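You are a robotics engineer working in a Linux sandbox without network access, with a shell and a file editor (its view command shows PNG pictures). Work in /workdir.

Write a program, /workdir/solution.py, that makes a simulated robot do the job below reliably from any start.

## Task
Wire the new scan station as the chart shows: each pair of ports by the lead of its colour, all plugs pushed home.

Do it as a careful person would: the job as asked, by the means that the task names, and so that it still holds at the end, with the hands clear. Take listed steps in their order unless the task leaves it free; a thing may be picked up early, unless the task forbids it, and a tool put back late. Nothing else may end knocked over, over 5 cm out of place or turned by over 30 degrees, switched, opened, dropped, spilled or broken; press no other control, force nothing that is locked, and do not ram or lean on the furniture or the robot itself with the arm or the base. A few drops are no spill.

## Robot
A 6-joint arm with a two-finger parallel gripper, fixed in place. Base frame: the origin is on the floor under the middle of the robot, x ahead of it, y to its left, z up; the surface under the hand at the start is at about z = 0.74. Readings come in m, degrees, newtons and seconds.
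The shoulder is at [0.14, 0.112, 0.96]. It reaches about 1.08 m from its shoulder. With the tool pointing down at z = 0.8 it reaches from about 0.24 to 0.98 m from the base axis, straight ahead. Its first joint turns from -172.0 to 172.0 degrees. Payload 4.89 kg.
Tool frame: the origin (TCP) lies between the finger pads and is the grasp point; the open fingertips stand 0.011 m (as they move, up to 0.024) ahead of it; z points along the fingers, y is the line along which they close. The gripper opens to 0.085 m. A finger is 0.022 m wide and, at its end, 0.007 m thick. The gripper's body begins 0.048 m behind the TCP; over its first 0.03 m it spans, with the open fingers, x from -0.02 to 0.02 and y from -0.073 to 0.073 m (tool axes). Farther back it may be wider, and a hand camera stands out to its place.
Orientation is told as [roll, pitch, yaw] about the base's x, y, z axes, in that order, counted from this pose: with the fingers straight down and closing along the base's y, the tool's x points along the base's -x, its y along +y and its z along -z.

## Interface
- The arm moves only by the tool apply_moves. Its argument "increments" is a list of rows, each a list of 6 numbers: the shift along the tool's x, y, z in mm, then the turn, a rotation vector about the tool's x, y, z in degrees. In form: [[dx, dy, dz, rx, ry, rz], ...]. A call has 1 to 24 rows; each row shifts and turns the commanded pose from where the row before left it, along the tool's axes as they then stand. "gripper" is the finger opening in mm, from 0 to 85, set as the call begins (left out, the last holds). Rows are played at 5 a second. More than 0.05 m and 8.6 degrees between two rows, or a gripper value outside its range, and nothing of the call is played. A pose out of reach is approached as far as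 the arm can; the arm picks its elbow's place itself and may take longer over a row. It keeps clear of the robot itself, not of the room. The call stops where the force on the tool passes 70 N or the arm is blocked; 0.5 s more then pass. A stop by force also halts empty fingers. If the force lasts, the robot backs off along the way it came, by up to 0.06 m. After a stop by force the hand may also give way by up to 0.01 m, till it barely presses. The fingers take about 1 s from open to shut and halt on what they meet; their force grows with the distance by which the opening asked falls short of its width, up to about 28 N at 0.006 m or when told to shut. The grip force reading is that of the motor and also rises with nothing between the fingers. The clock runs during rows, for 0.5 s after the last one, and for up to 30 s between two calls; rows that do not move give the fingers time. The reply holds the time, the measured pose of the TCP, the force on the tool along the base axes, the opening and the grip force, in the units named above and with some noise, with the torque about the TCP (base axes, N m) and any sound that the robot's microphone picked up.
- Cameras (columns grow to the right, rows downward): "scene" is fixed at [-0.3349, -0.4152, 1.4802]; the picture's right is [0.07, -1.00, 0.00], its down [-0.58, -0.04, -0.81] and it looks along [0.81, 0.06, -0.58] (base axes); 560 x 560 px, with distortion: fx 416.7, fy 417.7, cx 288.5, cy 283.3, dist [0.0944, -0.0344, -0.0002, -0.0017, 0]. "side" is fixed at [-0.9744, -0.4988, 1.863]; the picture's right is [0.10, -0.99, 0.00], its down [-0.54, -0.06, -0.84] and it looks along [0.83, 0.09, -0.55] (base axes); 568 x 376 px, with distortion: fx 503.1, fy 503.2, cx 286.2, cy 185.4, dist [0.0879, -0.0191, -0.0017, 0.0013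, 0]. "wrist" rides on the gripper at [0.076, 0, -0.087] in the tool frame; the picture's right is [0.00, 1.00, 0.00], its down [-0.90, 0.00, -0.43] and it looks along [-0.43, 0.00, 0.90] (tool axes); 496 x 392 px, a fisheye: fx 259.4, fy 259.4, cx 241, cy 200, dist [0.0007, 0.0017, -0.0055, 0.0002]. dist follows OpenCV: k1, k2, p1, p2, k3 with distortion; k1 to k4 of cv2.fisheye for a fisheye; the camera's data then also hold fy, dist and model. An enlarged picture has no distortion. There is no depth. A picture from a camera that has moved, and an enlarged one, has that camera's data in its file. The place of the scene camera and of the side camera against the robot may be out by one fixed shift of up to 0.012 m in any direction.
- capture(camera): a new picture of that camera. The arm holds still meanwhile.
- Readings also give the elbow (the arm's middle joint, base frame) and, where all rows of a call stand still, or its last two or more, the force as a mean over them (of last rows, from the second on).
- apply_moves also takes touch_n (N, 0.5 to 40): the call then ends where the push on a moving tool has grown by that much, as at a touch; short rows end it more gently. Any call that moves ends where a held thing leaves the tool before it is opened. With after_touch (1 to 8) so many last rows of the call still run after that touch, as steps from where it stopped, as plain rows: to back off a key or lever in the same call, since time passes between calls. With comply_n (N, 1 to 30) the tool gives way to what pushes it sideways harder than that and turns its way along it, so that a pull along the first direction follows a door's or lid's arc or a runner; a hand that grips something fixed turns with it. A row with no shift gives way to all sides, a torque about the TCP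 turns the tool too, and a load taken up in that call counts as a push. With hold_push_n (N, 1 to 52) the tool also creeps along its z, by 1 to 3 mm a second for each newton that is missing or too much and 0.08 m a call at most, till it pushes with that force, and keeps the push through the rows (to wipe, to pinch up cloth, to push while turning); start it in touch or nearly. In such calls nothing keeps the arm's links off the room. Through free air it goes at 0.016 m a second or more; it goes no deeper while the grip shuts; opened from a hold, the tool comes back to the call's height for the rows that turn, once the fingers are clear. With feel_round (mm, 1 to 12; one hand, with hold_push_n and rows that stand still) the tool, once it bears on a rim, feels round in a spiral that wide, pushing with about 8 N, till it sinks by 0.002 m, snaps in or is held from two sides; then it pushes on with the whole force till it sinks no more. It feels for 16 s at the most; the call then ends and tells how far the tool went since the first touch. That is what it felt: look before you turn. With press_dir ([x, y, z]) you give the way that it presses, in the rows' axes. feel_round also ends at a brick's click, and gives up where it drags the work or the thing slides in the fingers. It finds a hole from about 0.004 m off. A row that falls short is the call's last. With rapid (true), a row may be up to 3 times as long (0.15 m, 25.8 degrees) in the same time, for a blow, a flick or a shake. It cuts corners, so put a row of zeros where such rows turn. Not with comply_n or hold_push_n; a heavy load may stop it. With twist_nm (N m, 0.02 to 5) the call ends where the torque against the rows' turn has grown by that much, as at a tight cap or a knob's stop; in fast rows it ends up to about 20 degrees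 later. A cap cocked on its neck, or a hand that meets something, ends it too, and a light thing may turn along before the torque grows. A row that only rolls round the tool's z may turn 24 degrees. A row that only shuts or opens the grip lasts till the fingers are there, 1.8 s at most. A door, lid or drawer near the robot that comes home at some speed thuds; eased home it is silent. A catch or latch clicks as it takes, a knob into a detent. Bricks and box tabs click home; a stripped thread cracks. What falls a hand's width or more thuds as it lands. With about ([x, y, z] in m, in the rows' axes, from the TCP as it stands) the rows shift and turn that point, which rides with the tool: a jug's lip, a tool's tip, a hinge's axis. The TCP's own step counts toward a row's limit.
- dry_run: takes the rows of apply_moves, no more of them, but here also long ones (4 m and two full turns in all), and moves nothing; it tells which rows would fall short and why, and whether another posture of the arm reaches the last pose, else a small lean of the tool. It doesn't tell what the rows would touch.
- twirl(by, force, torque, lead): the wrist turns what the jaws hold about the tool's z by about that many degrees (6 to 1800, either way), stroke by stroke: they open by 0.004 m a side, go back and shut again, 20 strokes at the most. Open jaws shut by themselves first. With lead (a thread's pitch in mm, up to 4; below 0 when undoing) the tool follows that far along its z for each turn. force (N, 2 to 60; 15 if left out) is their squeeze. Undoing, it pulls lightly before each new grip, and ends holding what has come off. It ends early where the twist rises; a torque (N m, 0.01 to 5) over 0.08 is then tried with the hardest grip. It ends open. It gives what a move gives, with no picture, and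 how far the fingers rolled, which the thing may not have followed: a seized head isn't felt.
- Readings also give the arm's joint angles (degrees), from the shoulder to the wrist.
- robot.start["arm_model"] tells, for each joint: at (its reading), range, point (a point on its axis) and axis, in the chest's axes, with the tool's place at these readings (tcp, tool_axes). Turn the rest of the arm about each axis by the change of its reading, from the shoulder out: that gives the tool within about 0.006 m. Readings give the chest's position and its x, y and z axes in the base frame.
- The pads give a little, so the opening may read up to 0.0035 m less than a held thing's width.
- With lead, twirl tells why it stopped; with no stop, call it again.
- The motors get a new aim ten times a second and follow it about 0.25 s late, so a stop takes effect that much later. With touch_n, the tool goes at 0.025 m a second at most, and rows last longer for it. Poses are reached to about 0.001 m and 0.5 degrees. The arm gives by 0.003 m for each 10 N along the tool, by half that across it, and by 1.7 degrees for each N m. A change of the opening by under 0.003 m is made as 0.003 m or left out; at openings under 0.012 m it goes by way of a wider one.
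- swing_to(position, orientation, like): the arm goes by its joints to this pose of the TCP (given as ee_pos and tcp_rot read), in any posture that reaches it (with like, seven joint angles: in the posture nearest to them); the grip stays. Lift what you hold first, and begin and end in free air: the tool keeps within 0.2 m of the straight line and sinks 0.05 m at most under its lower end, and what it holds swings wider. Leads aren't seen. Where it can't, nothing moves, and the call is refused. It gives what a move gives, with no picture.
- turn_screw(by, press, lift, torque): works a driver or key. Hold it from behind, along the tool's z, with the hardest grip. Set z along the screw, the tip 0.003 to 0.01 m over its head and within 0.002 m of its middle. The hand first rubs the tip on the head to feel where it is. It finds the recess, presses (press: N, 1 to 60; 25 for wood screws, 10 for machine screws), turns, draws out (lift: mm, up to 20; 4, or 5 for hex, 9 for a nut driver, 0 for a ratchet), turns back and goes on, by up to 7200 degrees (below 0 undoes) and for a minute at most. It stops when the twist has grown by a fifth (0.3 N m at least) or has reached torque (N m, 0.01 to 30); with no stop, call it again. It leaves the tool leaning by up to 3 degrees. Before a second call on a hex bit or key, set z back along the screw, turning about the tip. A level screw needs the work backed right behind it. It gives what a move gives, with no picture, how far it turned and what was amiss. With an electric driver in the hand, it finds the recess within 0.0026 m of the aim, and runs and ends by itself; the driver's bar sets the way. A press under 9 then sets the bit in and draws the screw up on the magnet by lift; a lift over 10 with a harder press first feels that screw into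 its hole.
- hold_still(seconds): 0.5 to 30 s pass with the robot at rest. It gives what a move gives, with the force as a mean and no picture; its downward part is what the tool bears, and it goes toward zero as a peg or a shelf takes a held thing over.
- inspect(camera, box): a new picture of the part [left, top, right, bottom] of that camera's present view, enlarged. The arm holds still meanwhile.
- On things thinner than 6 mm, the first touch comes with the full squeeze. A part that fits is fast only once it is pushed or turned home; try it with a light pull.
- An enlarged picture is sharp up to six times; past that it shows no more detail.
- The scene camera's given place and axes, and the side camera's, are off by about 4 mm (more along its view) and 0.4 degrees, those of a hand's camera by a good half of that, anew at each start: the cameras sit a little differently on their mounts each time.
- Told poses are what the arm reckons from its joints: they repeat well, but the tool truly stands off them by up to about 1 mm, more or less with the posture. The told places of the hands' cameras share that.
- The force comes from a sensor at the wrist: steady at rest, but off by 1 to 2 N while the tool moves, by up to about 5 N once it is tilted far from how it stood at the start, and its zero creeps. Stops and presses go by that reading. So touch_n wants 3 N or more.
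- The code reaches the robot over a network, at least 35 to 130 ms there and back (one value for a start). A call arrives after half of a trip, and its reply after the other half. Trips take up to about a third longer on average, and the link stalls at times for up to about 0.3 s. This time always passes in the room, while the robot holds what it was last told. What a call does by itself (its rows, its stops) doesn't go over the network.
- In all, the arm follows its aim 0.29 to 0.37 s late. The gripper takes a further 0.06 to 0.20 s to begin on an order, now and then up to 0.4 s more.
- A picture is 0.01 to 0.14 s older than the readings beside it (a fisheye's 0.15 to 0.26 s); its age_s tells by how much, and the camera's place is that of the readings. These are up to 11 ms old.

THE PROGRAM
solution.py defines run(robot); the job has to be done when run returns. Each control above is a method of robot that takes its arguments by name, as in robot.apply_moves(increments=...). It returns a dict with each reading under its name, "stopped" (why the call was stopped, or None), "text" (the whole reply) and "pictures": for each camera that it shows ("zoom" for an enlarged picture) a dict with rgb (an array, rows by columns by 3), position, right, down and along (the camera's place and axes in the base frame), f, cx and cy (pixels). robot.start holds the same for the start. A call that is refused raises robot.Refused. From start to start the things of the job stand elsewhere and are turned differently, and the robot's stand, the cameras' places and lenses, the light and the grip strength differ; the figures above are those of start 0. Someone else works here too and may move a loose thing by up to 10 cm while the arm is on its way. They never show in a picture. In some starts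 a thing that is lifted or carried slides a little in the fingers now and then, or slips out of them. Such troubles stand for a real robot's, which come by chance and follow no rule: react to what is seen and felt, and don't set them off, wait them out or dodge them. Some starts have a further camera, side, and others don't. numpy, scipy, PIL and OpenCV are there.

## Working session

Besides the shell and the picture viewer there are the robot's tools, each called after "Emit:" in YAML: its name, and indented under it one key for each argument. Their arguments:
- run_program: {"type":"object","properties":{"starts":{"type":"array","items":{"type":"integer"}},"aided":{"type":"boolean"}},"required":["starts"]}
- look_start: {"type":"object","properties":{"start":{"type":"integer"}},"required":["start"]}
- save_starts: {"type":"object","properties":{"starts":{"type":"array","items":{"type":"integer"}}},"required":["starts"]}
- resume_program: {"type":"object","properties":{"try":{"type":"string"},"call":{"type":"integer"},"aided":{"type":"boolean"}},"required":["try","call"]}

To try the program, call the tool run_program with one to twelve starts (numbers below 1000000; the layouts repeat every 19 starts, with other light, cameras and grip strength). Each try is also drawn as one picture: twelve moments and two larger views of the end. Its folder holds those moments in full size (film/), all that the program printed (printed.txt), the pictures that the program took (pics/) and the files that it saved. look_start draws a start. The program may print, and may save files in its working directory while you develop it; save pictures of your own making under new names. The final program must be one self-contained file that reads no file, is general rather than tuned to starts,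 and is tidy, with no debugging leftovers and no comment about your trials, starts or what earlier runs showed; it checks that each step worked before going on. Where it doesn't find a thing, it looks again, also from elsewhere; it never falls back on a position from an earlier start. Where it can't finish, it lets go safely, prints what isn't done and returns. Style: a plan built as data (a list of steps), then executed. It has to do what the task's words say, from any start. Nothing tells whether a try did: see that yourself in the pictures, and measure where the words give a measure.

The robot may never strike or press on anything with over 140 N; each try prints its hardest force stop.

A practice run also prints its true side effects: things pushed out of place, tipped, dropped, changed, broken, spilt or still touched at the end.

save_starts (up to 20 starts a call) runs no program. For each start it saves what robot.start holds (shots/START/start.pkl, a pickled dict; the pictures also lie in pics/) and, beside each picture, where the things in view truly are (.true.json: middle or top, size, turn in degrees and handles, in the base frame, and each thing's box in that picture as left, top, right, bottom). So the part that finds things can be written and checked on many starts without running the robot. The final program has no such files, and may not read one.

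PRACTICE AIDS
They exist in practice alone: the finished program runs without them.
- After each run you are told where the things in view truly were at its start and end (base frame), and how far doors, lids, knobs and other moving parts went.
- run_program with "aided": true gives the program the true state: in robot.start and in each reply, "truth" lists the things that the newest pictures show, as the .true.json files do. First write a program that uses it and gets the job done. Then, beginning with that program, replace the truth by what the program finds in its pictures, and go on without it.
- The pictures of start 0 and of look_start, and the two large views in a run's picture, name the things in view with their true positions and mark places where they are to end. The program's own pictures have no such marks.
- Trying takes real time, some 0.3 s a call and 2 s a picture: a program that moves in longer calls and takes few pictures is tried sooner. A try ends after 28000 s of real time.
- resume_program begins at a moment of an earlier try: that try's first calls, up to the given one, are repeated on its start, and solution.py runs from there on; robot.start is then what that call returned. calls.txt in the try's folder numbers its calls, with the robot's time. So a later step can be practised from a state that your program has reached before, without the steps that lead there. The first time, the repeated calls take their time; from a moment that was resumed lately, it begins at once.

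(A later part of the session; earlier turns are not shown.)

View /workdir/tmp/fits0.png

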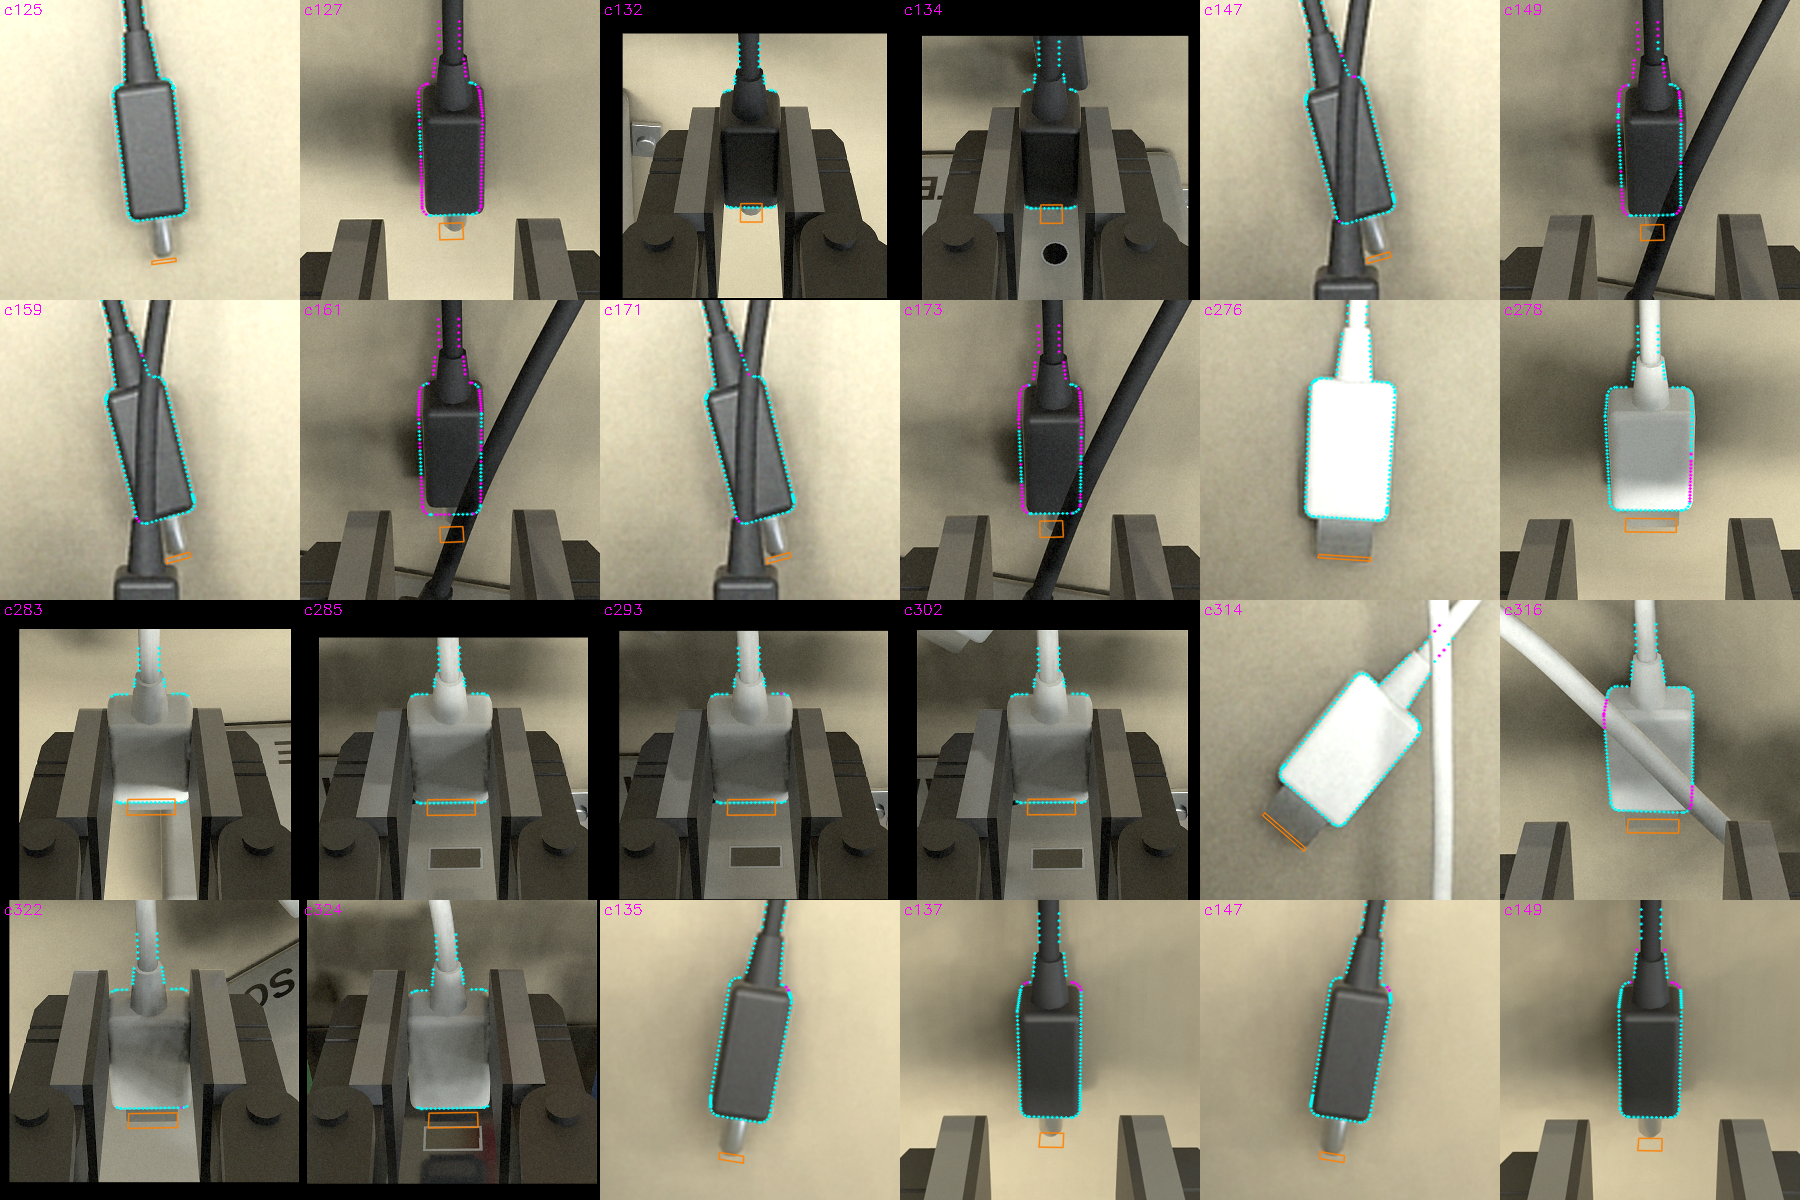

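```bash
cd /workdir; ls; wc -l src/*; cat src/a_base.py src/b_station.py src/c_ports.py
```

```text
base.py
build.sh
geo.py
lib.py
mont.py
pics
rp.py
runs
shots
solution.py
src
start0
sv.py
t1.py
t2.py
t3.py
t4.py
t5.py
t6.py
t7.py
t8.py
tmp
viz.py
  178 src/a_base.py
   73 src/b_station.py
   82 src/c_ports.py
  222 src/d_plugs.py
   52 src/e_table.py
  118 src/f_hand.py
  194 src/m_main.py
   48 src/z_debug.py
  967 total
"""Wires the scan station as its chart shows.

The program finds the row of devices, measures the ports with the hand camera, reads the
chart, and then plugs the leads in one plug at a time. Lengths are in metres. The station
frame has its origin on the table under the port TERMINAL 2, x to the right along the
fronts, y into the devices and z up.
"""
import itertools
from dataclasses import dataclass, field

import cv2
import numpy as np
from scipy import ndimage
from scipy.optimize import least_squares, linear_sum_assignment
from scipy.spatial.transform import Rotation

MM = 0.001
UP = np.array([0.0, 0.0, 1.0])
TABLE_Z = 0.74
TABLE_X, TABLE_Y = (-0.62, 0.68), (-0.342, -0.003)


# --------------------------------------------------------------------------- the things

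@dataclass(frozen=True)
class Kind:
    """Measures of a type of plug and of the opening that takes it."""
    name: str
    width: float
    height: float
    tip: float
    tip_size: tuple
    hole: tuple


DC = Kind("DC", 13 * MM, 13 * MM, 10 * MM, (5.5 * MM, 5.5 * MM), (6.6 * MM, 6.6 * MM))
USB = Kind("USB", 18 * MM, 11 * MM, 9 * MM, (12 * MM, 4.5 * MM), (13.2 * MM, 5.7 * MM))
LAN = Kind("LAN", 16 * MM, 14 * MM, 13 * MM, (11.7 * MM, 8 * MM), (12.9 * MM, 9.2 * MM))
BODY = 28 * MM
BOOT = 10 * MM
CABLE = 4 * MM


@dataclass(frozen=True)
class Port:
    """A port: its name on the chart, its place along the fronts, and its device's shade."""
    name: str
    kind: Kind
    x: float
    dark: bool


PORT_HEIGHT = 40 * MM
PORTS = (
    Port("PRINTER DC", DC, -350 * MM, False), Port("PRINTER USB", USB, -300 * MM, False),
    Port("POWER A", DC, -207 * MM, True), Port("POWER B", DC, -163 * MM, True),
    Port("TERMINAL DC", DC, -84 * MM, True), Port("TERMINAL 1", USB, -42 * MM, True),
    Port("TERMINAL 2", USB, 0.0, True), Port("TERMINAL 3", USB, 42 * MM, True),
    Port("TERMINAL LAN", LAN, 84 * MM, True), Port("NETWORK LAN", LAN, 168 * MM, False),
    Port("SCANNER USB", USB, 263 * MM, True), Port("SCALE USB", USB, 360 * MM, False))

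# Housings as left, right, front, back and top in mm, then their grey value.
HOUSINGS = (
    (-390, -260, 0, 165, 90, 120), (-380, -270, 15, 125, 122, 45), (-233, -137, 0, 120, 74, 45),
    (-110, 110, 0, 85, 74, 45), (136, 200, 0, 86, 74, 200), (227, 299, 0, 96, 74, 40),
    (325, 465, 0, 150, 84, 90))


# ---------------------------------------------------------------------------- geometry

@dataclass
class Pose:
    """A place and three axes (the columns of R)."""
    p: np.ndarray
    R: np.ndarray

    def __mul__(self, other):
        return Pose(self.p + self.R @ other.p, self.R @ other.R)

    def __call__(self, points):
        return np.asarray(points, float) @ self.R.T + self.p

    def inverse(self):
        return Pose(-self.R.T @ self.p, self.R.T)

    def nudged(self, step):
        """Shifted (mm) and turned (degrees) along its own axes."""
        step = np.asarray(step, float)
        return self * Pose(step[:3] * MM, Rotation.from_rotvec(np.radians(step[3:])).as_matrix())

    def shifted(self, shift):
        return Pose(self.p + shift, self.R)


HERE = Pose(np.zeros(3), np.eye(3))


def turn(axis, degrees):
    return Rotation.from_euler(axis, degrees, degrees=True).as_matrix()


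def unit(v):
    v = np.asarray(v, float)
    return v / np.maximum(np.linalg.norm(v, axis=-1, keepdims=True), 1e-12)


def box_corners(low, high):
    return np.array(list(itertools.product(*zip(low, high))))


def grey(rgb):
    return cv2.cvtColor(np.asarray(rgb, np.float32), cv2.COLOR_RGB2GRAY)


def blur(image, sigma):
    return cv2.GaussianBlur(image, (0, 0), sigma)


class View:
    """A picture with its camera; the pose's axes are right, down and along."""

    def __init__(self, picture, pose=None):
        self.picture = picture
        self.rgb = np.asarray(picture["rgb"], np.float32)
        self.pose = pose or Pose(np.array(picture["position"], float),
                                 np.array([picture[k] for k in ("right", "down", "along")], float).T)

    def at(self, pose):
        return View(self.picture, pose)

    def pixels(self, points, pose=None):
        pose, pic = pose or self.pose, self.picture
        x, y, z = np.moveaxis((np.asarray(points, float) - pose.p) @ pose.R, -1, 0)
        if pic.get("model") == "fisheye":
            r = np.hypot(x, y) + 1e-12
            t = np.arctan2(r, z)
            scale = t * np.polyval([*pic["dist"][::-1], 1], t * t) / r
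            a, b = np.where(t < 1.1, x * scale, 9), y * scale
        else:
            z = np.maximum(z, 1e-6)
            a, b = x / z, y / z
            if pic.get("model"):
                k1, k2, p1, p2, k3 = pic["dist"]
                r2 = np.minimum(a * a + b * b, 1.5)
                scale = np.polyval([k3, k2, k1, 1], r2)
                a, b = (a * scale + 2 * p1 * a * b + p2 * (r2 + 2 * a * a),
                        b * scale + 2 * p2 * a * b + p1 * (r2 + 2 * b * b))
        return np.stack([pic["f"] * a + pic["cx"], pic.get("fy", pic["f"]) * b + pic["cy"]], -1)

    def holds(self, uv, margin=0):
        rows, cols = self.rgb.shape[:2]
        return ((uv[..., 0] >= margin) & (uv[..., 0] <= cols - 1 - margin)
                & (uv[..., 1] >= margin) & (uv[..., 1] <= rows - 1 - margin))

    def plane(self, corner, right, down, shape, image=None):
        """The picture laid onto a plane's grid, and where it covers that grid."""
        rows, cols = np.indices(shape)
        uv = self.pixels(corner + cols[..., None] * right + rows[..., None] * down)
        return sample(self.rgb if image is None else image, uv), self.holds(uv)


def sample(image, uv):
    uv = np.clip(uv, -9999, 9999).astype(np.float32)
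    return cv2.remap(image, uv[..., 0], uv[..., 1], cv2.INTER_LINEAR, borderMode=cv2.BORDER_REPLICATE)


def peak(scores):
    """The highest score with its column and row, to a fraction of a cell."""
    _, best, _, (x, y) = cv2.minMaxLoc(scores)
    if not (0 < x < scores.shape[1] - 1 and 0 < y < scores.shape[0] - 1):
        return -1.0, np.array([x, y], float)
    lines = (scores[y, x - 1:x + 2], scores[y - 1:y + 2, x])
    return best, np.array([x, y]) + [0.5 * (a - c) / min(a - 2 * b + c, -1e-9) for a, b, c in lines]


class Trouble(Exception):
    """A step that did not work."""


# ------------------------------------------------------------------ finding the station

def station_marks():
    """Points on the housings and on the table round them, with their look (shade, tan)."""
    marks = []
    for left, right, front, back, top, shade in HOUSINGS:
        xs = np.arange(left + 12, right - 11, 20)
        higher = [h for h in HOUSINGS if h[4] > top]
        for x, y in itertools.product(xs, np.arange(front + 12, back - 11, 30)):
            if not any(h[0] - 15 < x < h[1] + 15 and h[2] - 15 < y < h[3] + 40 for h in higher):
                marks.append((x, y, top, shade, 0))
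        if front == 0:
            marks += [(x, 0, z, 0.75 * shade, 0.2) for x in xs for z in (20, 55)]
    marks += [(x, y, z, 25, 0) for x in range(-80, 81, 32) for y, z in ((105, 130), (120, 200))]
    marks += [(x, y, 0, 135, 1) for x in range(-480, 561, 30) for y in (-22, -60, -200)]
    marks += [(x, y, 0, 135, 1) for x in (-470, 560) for y in range(0, 121, 30)]
    marks = np.array(marks, float)
    return marks[:, :3] * MM, np.stack([np.log(marks[:, 3]), marks[:, 4]], 1)


def station_scores(view, centre, reach, cell, yaws):
    """How well the picture fits the station at each yaw and cell (x, y) round the centre."""
    points, looks = station_marks()
    pad, size = int(0.7 / cell), 2 * int(reach / cell) + 1
    total = size + 2 * pad
    rgb = blur(view.rgb, 1.0) + 6
    look = np.dstack([np.log(grey(rgb)), np.clip((rgb[..., 0] - rgb[..., 2]) / rgb.sum(2), -0.05, 0.2),
                      np.ones(rgb.shape[:2], np.float32)])
    if view.picture.get("model") == "fisheye":
        look[int(0.58 * len(look)):, :, 2] = 0
    layers = {}
    for z in set(points[:, 2]):
        corner = np.array([*(centre[:2] - (total // 2) * cell), TABLE_Z + z])
        image, seen = view.plane(corner, np.array([0, cell, 0]), np.array([cell, 0, 0]), (total, total), look)
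        seen = (seen & (image[..., 2] > 0.99)).astype(np.float32)[..., None]
        image = (image[..., :2] - [4.3, 0.05]).astype(np.float32) * seen
        layers[z] = np.dstack([image, image * image, seen])
    kinds, members = np.unique(looks, axis=0, return_inverse=True)
    scores = []
    for yaw in yaws:
        cells = np.rint((points @ turn("z", yaw).T)[:, :2] / cell).astype(int) + pad
        sums = np.zeros((len(kinds), size, size, 5), np.float32)
        for (i, j), z, member in zip(cells, points[:, 2], members.ravel()):
            sums[member] += layers[z][i:i + size, j:j + size]
        count = sums[..., 4:].sum(0) + 1e-6
        weights = kinds[:, None, None, :].astype(np.float32)
        mean, model = sums[..., :2].sum(0) / count, (sums[..., 4:] * weights).sum(0) / count
        spread = sums[..., 2:4].sum(0) / count - mean ** 2
        model_spread = (sums[..., 4:] * weights ** 2).sum(0) / count - model ** 2
        joint = (sums[..., :2] * weights).sum(0) / count - mean * model
        fit = joint / np.sqrt((np.abs(spread) + [0.02, 1e-4]) * (np.abs(model_spread) + 0.02))
        scores.append(fit.mean(-1) * count[..., 0] / len(points))
    return np.array(scores)


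def search_station(views, centre, reach, cell, yaws):
    """The station's pose that fits the pictures best, and its mean score."""
    scores = sum(station_scores(view, centre, reach, cell, yaws) for view in views)
    k, i, j = np.unravel_index(np.argmax(scores), scores.shape)
    x, y = centre[:2] + (np.array([i, j]) - scores.shape[1] // 2) * cell
    return Pose(np.array([x, y, TABLE_Z]), turn("z", yaws[k])), scores[k, i, j] / len(views)


def yaw_of(R):
    return np.degrees(np.arctan2(R[1, 0], R[0, 0]))


def rough_station(views, near=None):
    """Searches all round the robot, unless a pose is known, and then more finely."""
    near = near or search_station(views, np.zeros(3), 1.05, 0.02, np.arange(0, 360, 4.0))[0]
    return search_station(views, near.p, 0.05, 0.004, yaw_of(near.R) + np.arange(-5, 5.1, 0.5))


# ------------------------------------------------------------------ measuring the ports

def port_place(port):
    return np.array([port.x, 0.0, PORT_HEIGHT])


def port_template(port, cell, softness):
    """A port as seen from the front: a dark opening in a light rim."""
    half = [int((size / 2 + 1.8 * MM) / cell) for size in port.kind.hole]
    x, y = np.meshgrid(*[(np.arange(8 * n + 4) - 4 * n - 1.5) * cell / 4 for n in half])
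    width, height = port.kind.hole
    if port.kind is DC:
        out = np.hypot(x, y) - width / 2
    else:
        out = np.maximum(abs(x) - width / 2, abs(y) - height / 2)
    image = np.where(out < 0, 0, np.where(out < 0.7 * MM, 1, 0.1 if port.dark else 1)).astype(np.float32)
    image = cv2.resize(image, (2 * half[0] + 1, 2 * half[1] + 1), interpolation=cv2.INTER_AREA)
    return blur(image, softness / cell)


def port_scores(view, station, port, reach, cell, softness):
    """How much each spot of the front within reach of the port's place looks like that port."""
    template = port_template(port, cell, softness)
    n = int(reach / cell)
    rows, cols = n + template.shape[0] // 2, n + template.shape[1] // 2
    corner = station(port_place(port) + [-cols * cell, 0, rows * cell])
    image, _ = view.plane(corner, station.R[:, 0] * cell, -station.R[:, 2] * cell, (2 * rows + 1, 2 * cols + 1))
    return cv2.matchTemplate(blur(grey(image), 0.5 * softness / cell), template, cv2.TM_CCOEFF_NORMED)


def find_port(view, station, port, reach):
    """The port's place on the front in the base frame, or None if it does not show."""
    cell = 0.15 * MM
    if not view.holds(view.pixels(station(port_place(port))), 12):
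        return None
    scores = port_scores(view, station, port, reach, cell, 0.3 * MM)
    score, spot = peak(scores)
    x, y = (spot - len(scores) // 2) * cell
    return station(port_place(port) + [x, 0, -y]) if score > 0.62 else None


def match_row(view, station):
    """Moves a rough pose of the station to where the whole row of ports fits the picture."""
    cell, reach = 0.4 * MM, 45 * MM
    dx, dy, yaw = np.meshgrid(np.arange(-24, 24.1, 0.8) * MM, np.arange(-20, 20.1, 0.8) * MM,
                              np.radians(np.arange(-3, 3.1, 0.3)), indexing="ij")
    eye = station.inverse()(view.pose.p)
    ports = [port for port in PORTS if view.holds(view.pixels(station(port_place(port))), 35)]
    total = 0
    for port in ports:
        scores = port_scores(view, station, port, reach, cell, 0.6 * MM)
        scale = -eye[1] / (dy + yaw * port.x - eye[1])
        x = eye[0] + (port.x + dx - eye[0]) * scale - port.x
        z = (PORT_HEIGHT - eye[2]) * (scale - 1)
        spots = np.stack([x, -z], -1).reshape(len(dx), -1, 2) / cell + len(scores) // 2
        total = total + sample(scores, spots).ravel()
    if len(ports) < 4 or total.max() < 0.55 * len(ports):
        return None
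    best = np.argmax(total)
    return station.nudged([dx.flat[best] / MM, dy.flat[best] / MM, 0, 0, 0, np.degrees(yaw.flat[best])])


def adjust(station, views, sightings):
    """Fits the station's pose and the hand camera's error on its mount to sighted ports.

    Each view also gets a small shift of its own, as the arm stands a little off its readings.
    Returns the station, the camera's correction and those shifts (base frame).
    """
    def unpack(x):
        shifts = x[10:].reshape(-1, 3) * MM
        return station.nudged([*x[:3], 0, 0, x[3]]), HERE.nudged(x[4:10]), shifts

    def misfit(x):
        pose, fix, shifts = unpack(x)
        errors = [(view.pixels(pose([port_place(port) for port in seen]), (view.pose * fix).shifted(shift))
                   - list(seen.values())).ravel() / 0.3
                  for view, seen, shift in zip(views, sightings, shifts) if seen]
        return np.concatenate([*errors, x[:4] / [30, 30, 0.7, 5], x[4:7] / 2.0, x[7:10] / 0.25, x[10:] / 0.4])

    return unpack(least_squares(misfit, np.zeros(10 + 3 * len(views)), loss="soft_l1").x)
```

```bash
cd /workdir; cat src/d_plugs.py src/e_table.py
```

```text
# -------------------------------------------------------------------- seeing the plugs
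# A plug's frame has its origin in the middle of the body, x toward the tip and z up.

# Tints as log(red / green) and log(blue / green), counted from the table's tint.
TINTS = {"blue": (-0.45, 0.67), "green": (-0.62, -0.31), "red": (0.86, 0.10), "yellow": (0.08, -0.95)}
NEUTRAL = np.array([-0.075, 0.17])
COLOURS = ("black", "blue", "red", "green", "yellow", "white")
ROUNDING = 2 * MM


def ramp(values, low, high):
    return np.clip((values - low) / (high - low), 0, 1).astype(np.float32)


def tint_and_shade(rgb, table):
    """Tint and log brightness of pixels, with the table's colour taken as plain."""
    logs = np.log(rgb * (table.mean(-1, keepdims=True) / table) + 6)
    return logs[..., [0, 2]] - logs[..., 1:2], logs.mean(-1)


def tinted(tint, colour):
    """How surely each tint is that of a coloured lead."""
    strength = np.linalg.norm(TINTS[colour])
    along = tint @ np.array(TINTS[colour]) / strength
    least = 0.36 if colour == "blue" else 0.18
    return ramp(along, least, least + 0.16) * ramp(along / (np.linalg.norm(tint, axis=-1) + 1e-6), 0.8, 0.9)


def colour_maps(view):
    """For a view from above: how surely each pixel shows each lead, and the table's colour."""
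    rgb = blur(view.rgb, 0.8)
    top = np.zeros(rgb.shape[:2], np.uint8)
    x = np.clip(view.pose.p[0] + np.array([-0.4, 0.4]), *TABLE_X)
    corners = view.pixels([(x[i], TABLE_Y[j], 0) for i, j in ((0, 0), (1, 0), (1, 1), (0, 1))])
    cv2.fillConvexPoly(top, np.clip(corners, -9999, 9999).astype(np.int32), 1)
    overall = np.median(rgb[top > 0], 0) + 1
    tint, _ = tint_and_shade(rgb, overall)
    bare = top * (np.linalg.norm(tint, axis=-1) < 0.2) * (tint @ unit(NEUTRAL) < 0.09)
    bare = cv2.erode(cv2.medianBlur(bare, 3), np.ones((3, 3), np.uint8)).astype(np.float32)[..., None]
    sums = blur(np.dstack([rgb * bare, bare]), 7 * MM * view.picture["f"] / view.pose.p[2])
    table = (sums[..., :3] + 0.01 * overall) / (sums[..., 3:] + 0.01)
    tint, shade = tint_and_shade(rgb, table)
    shade = shade - np.log(table.mean(-1) + 6)
    maps = {colour: tinted(tint, colour) for colour in TINTS}
    neutral = ramp(np.linalg.norm(tint - NEUTRAL, axis=-1), 0.24, 0.15)
    neutral *= 1 - cv2.dilate(maps["blue"], np.ones((5, 5), np.uint8))
    maps["black"] = neutral * ramp(tint[..., 1] - 0.12 * shade, 0.08, 0.16) * ramp(shade, -0.08, -0.28)
    maps["white"] = neutral * ramp(tint[..., 1], 0.0, 0.06) * ramp(shade, 0.08, 0.22)
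    return np.dstack([maps[colour] for colour in COLOURS]), overall


def plug_template(kind, heading, cell):
    """Weights that sum to one over a plug and its cord lying free, and to less elsewhere."""
    n = int(46 * MM / cell)
    y, x = np.mgrid[-n:n + 1, -n:n + 1] * cell
    along, across = np.moveaxis(np.dstack([x, y]) @ turn("z", heading)[:2, :2], -1, 0)
    across, side = abs(across), kind.width / 2
    body = (abs(along) < BODY / 2) & (across < side)
    cord = (along < -BODY / 2) & (along > -42 * MM) & (across < CABLE / 2)
    beside = (abs(along) < BODY / 2 + 5 * MM) & (across > side + MM) & (across < side + 5 * MM)
    ends = (abs(abs(along) - BODY / 2 - 3.5 * MM) < 2.5 * MM) & (across > 4.5 * MM) & (across < side + MM)
    ahead = (along > BODY / 2 + kind.tip + 2 * MM) & (along < 42 * MM) & (across < 3 * MM)
    zones = ((body, 0.8), (cord, 0.2), (beside, -0.3), (ends, -0.12), (ahead, -0.1))
    return sum(zone * (weight / zone.sum()) for zone, weight in zones).astype(np.float32)


def spot_plugs(chance, kind, cell, count):
    """The likeliest plugs in a map of one colour, as (score, column, row, heading)."""
    headings = np.arange(0, 360, 7.5)
    scores = np.array([cv2.filter2D(chance, -1, plug_template(kind, heading, cell),
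                                    borderType=cv2.BORDER_CONSTANT) for heading in headings])
    best, found = scores.max(0), []
    for _ in range(count):
        row, col = np.unravel_index(np.argmax(best), best.shape)
        if best[row, col] < 0.45:
            break
        found.append((best[row, col], col, row, headings[np.argmax(scores[:, row, col])]))
        mask = (plug_template(kind, found[-1][3], cell) > 0).astype(np.uint8)
        rows, cols = np.nonzero(cv2.dilate(mask, np.ones((int(10 * MM / cell),) * 2, np.uint8)))
        best[np.clip(rows + row - len(mask) // 2, 0, best.shape[0] - 1),
             np.clip(cols + col - len(mask) // 2, 0, best.shape[1] - 1)] = 0
    return found


def outline(kind, eye):
    """Points where sight lines from the eye graze a plug, and the way outward at each."""
    half = np.array([BODY, kind.width, kind.height]) / 2 - ROUNDING
    marks = []
    for axis, first, second in itertools.product(range(3), (-1, 1), (-1, 1)):
        others = [k for k in range(3) if k != axis]
        corner = np.zeros(3)
        corner[others] = half[others] * [first, second]
        if np.sum((eye - corner)[others] * [first, second] > 0) == 1:
            way = np.eye(3)[axis]
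            out = unit(np.cross(way, eye - corner))
            out *= np.sign(out @ np.sign(corner))
            marks += [(corner + t * half[axis] * way + ROUNDING * out, out)
                      for t in np.linspace(-1, 1, int(2 * half[axis] / MM) + 1)]
    for corner in box_corners(-half, half):
        side = unit(np.cross([1, 0, 0], eye - corner))
        for angle in np.radians(np.arange(11.25, 360, 22.5)):
            out = np.cos(angle) * side + np.sin(angle) * unit(np.cross(side, eye - corner))
            if np.all(out * corner > 0):
                marks.append((corner + ROUNDING * out, out))

    def behind_boot(point):
        sight = unit(point - eye)
        nearest = point - sight * (point[1:] @ sight[1:]) / (sight[1:] @ sight[1:])
        return point[0] < -half[0] and nearest[0] < 0 and np.linalg.norm(nearest[1:]) < 4.0 * MM

    marks = [mark for mark in marks if not behind_boot(mark[0])]
    side = unit(np.cross([1, 0, 0], eye))
    for back, sign in itertools.product([*np.arange(1, 9.5, 1.0), *np.arange(11.5, 18, 1.5)], (-1, 1)):
        radius = (3.8 - 0.1 * back) * MM if back < BOOT / MM else CABLE / 2
        point = np.array([-BODY / 2 - back * MM, 0, 0]) + sign * radius * side
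        line = point + unit(point - eye) * np.arange(-30, 31)[:, None] * MM
        if not np.all(abs(line) < half + ROUNDING + 0.5 * MM, axis=1).any():
            marks.append((point, sign * side))
    return np.array(marks).transpose(1, 0, 2)


class PlugPicture:
    """A close view, prepared for finding the edges of a plug of one colour."""
    STEP = 0.1 * MM

    def __init__(self, view, colour, kind, table, held=False):
        self.view, self.colour, self.kind, self.held = view, colour, kind, held
        self.rgb = blur(view.rgb, 0.7)
        tint = tint_and_shade(blur(view.rgb, 1.2), table)[0]
        self.chance = tinted(tint, colour) if colour in TINTS else (tint @ NEUTRAL / (NEUTRAL @ NEUTRAL))

    def edges(self, pose, reach):
        """Looks across the outline of a plug at this pose, as far as reach to either side.

        Returns how far each outline point moves outward (m) per mm and degree of a nudge,
        and along each line both how much it looks like the plug's edge and the raw slope.
        """
        view = self.view
        points, outward = outline(self.kind, pose.inverse()(view.pose.p))
        if self.held:
            free = (abs(outward[:, 1]) < 0.75) | (points[:, 0] < -BODY / 2)
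            points, outward = points[free], outward[free]
        uv = view.pixels(pose(points))
        normal = (view.pixels(pose(points + outward * self.STEP)) - uv)
        pixel = self.STEP / np.linalg.norm(normal, axis=1).mean()
        motion = np.stack([np.sum((view.pixels(pose.nudged(nudge)(points)) - uv) * normal, 1)
                           for nudge in np.eye(6)], 1) * self.STEP / np.sum(normal ** 2, 1)[:, None]
        lines = uv[:, None] + normal[:, None] * np.arange(-int(reach / self.STEP), int(reach / self.STEP) + 1)[:, None]
        asides = [normal[:, None, ::-1] * [k, -k] for k in range(-4, 5, 2)]
        rgb, chance = (np.mean([sample(image, lines + aside) for aside in asides], 0)
                       for image in (self.rgb, self.chance.astype(np.float32)))
        sharp, soft = max(0.5 * pixel / self.STEP, 0.7), max(3 * pixel, 0.6 * MM) / self.STEP
        slope = (ndimage.gaussian_filter1d(rgb, sharp, 1, order=1, mode="nearest")
                 - ndimage.gaussian_filter1d(rgb, soft, 1, order=1, mode="nearest"))
        level = ndimage.gaussian_filter1d(rgb.mean(-1), soft, 1, mode="nearest") + 15
        size = np.linalg.norm(slope, axis=2)
        contrast = size / level * pixel / self.STEP
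        drop = -2.5 * soft * ndimage.gaussian_filter1d(chance, soft, 1, order=1, mode="nearest")
        if self.colour in TINTS:
            likeness = ramp(drop, 0.1, 0.5)
        else:
            expected = slope.mean(-1) * (1 if self.colour == "black" else -1) > 0
            likeness = np.where(expected, 1, 0.35 if self.colour == "black" else 0.6) * (0.7 + 0.3 * ramp(drop, 0, 0.5))
        crest = size / (ndimage.maximum_filter1d(size, 2 * int(0.6 * soft) + 1, 1) + 1e-6)
        self.drawn = uv, pixel
        return motion, likeness * crest * contrast / (contrast + 0.025) * view.holds(lines, 2), size


@dataclass(frozen=True)
class Doubt:
    """By how much a pose is usually out and at the most, as three shifts (mm) and turns (degrees)."""
    usual: tuple
    most: tuple


ON_TABLE = Doubt((3, 3, 0.5, 2, 1.2, 5), (6, 4.5, 5, 18, 16, 9))
IN_HAND = Doubt((0.7, 0.5, 0.5, 1, 1.5, 0.8), (9, 1.5, 5, 18, 14, 3))


def fit_plug(pictures, prior, doubt):
    """Fits a plug's pose to its outline, first over grids of nudges and then finely.

    Returns the pose and, for each picture, the share of the outline that lies on an edge.
    """
    step, cell = np.zeros(6), PlugPicture.STEP

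    def unusual(x):
        return np.log1p((x / doubt.usual) ** 2)

    for axes, counts, share in (((1, 5, 3), (31, 19, 7), 1), ((0, 2, 4), (45, 17, 17), 1),
                                ((1, 5, 3), (15, 11, 7), 0.3), ((0, 2, 4), (21, 13, 13), 0.25)):
        found = [picture.edges(prior.nudged(step), 12 * MM * share) for picture in pictures]
        motion, likeness = (np.concatenate([edges[k] for edges in found]) for k in (0, 1))
        likeness = ndimage.maximum_filter1d(likeness, 5 if share == 1 else 2, 1)
        nudges = np.zeros((np.prod(counts), 6))
        nudges[:, axes] = list(itertools.product(*[np.linspace(-share, share, count) * doubt.most[axis]
                                                   for axis, count in zip(axes, counts)]))
        places = np.clip(np.rint(nudges @ motion.T / cell).astype(int) + likeness.shape[1] // 2, 0, likeness.shape[1] - 1)
        scores = likeness[np.arange(len(motion)), places].sum(1) - 0.8 * unusual(step + nudges).sum(1)
        step = step + nudges[np.argmax(scores)]
    for _ in range(2):
        found = [picture.edges(prior.nudged(step), 2.5 * MM) for picture in pictures]
        motion, likeness, size = (np.concatenate([edges[k] for edges in found]) for k in range(3))
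        offsets = np.arange(likeness.shape[1]) - likeness.shape[1] // 2
        best = np.clip(np.argmax(likeness * np.exp(-0.5 * (offsets / 5) ** 2), 1), 1, len(offsets) - 2)
        each = np.arange(len(best))
        before, here, after = (size[each, best + k] for k in (-1, 0, 1))
        gaps = (offsets[best] + np.clip(0.5 * (before - after) / np.minimum(before - 2 * here + after, -1e-6), -1, 1)) * cell
        weights = ramp(likeness[each, best], 0.1, 0.5)

        def misfit(x):
            miss = (motion @ x - gaps) / (0.2 * MM)
            return np.r_[0.6 * weights * np.sign(miss) * np.sqrt(np.log1p(miss ** 2)),
                         np.sign(step + x) * np.sqrt(unusual(step + x))]

        nudge = least_squares(misfit, np.zeros(6), max_nfev=30).x
        step = step + nudge
    fitting = weights * (abs(motion @ nudge - gaps) < 0.45 * MM)
    parts = np.split(fitting, np.cumsum([len(edges[0]) for edges in found])[:-1])
    for picture, part in zip(pictures, parts): picture.part = part
    return prior.nudged(step), [part.mean() for part in parts]

# ------------------------------------------------------------------- the map of the table

def plug_at(port, standoff=None):
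    """The pose of a plug that is home in a port, or whose tip stands off from it by so much."""
    back = 0.0 if standoff is None else port.kind.tip + standoff
    return Pose(port_place(port) - [0, BODY / 2 + back, 0], turn("z", 90))


class TableMap:
    """The leads' colours laid onto the table in front of the devices, from views from above."""
    CORNER = np.array([-0.62, -0.342, 0.009])
    SHAPE = (340, 1300)

    def __init__(self, views, plugged):
        self.maps = np.zeros((*self.SHAPE, len(COLOURS)), np.float32)
        rows, cols = np.indices(self.SHAPE)
        nearest, tables = np.full(self.SHAPE, np.inf), []
        for view in views:
            maps, table = colour_maps(view)
            tables.append(table)
            for port in plugged:
                half = np.array([BODY, port.kind.width, port.kind.height]) / 2 + 3 * MM
                corners = view.pixels(plug_at(port)(box_corners(-half, half)))
                mask = np.zeros(maps.shape[:2], np.uint8)
                cv2.fillConvexPoly(mask, cv2.convexHull(np.clip(corners, -9999, 9999).astype(np.int32)), 1)
                maps[mask > 0] = 0
            uv = view.pixels(self.CORNER + np.dstack([cols, rows, 0 * rows]) * MM)
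            col, row = self.cell(view.pose.p)
            distance = np.where(view.holds(uv), np.hypot(cols - col, rows - row), np.inf)
            take, nearest = distance < nearest, np.minimum(distance, nearest)
            self.maps[take] = np.dstack([sample(maps[..., k], uv) for k in range(len(COLOURS))])[take]
        self.seen = np.isfinite(nearest)
        self.table = np.median(tables, 0)

    def cell(self, points):
        return (np.asarray(points)[..., :2] - self.CORNER[:2]) / MM

    def of(self, colour):
        return np.ascontiguousarray(self.maps[..., COLOURS.index(colour)])

    def plugs(self, colour, kind, count):
        """The poses of up to so many plugs of a colour, the likeliest first."""
        chance = self.of(colour)
        rows, cols = np.nonzero(cv2.blur(chance, (9, 9)) > 0.7)
        if not len(rows):
            return []
        top, left = max(rows.min() - 50, 0), max(cols.min() - 50, 0)
        spots = spot_plugs(chance[top:rows.max() + 50, left:cols.max() + 50], kind, MM, count)
        dbg(" spots", colour, [round(float(s[0]), 2) for s in spots])
        return [Pose(np.array([*(self.CORNER[:2] + np.array([col + left, row + top]) * MM), kind.height / 2]),
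                     turn("z", heading)) for score, col, row, heading in spots if score > 0.6]
```

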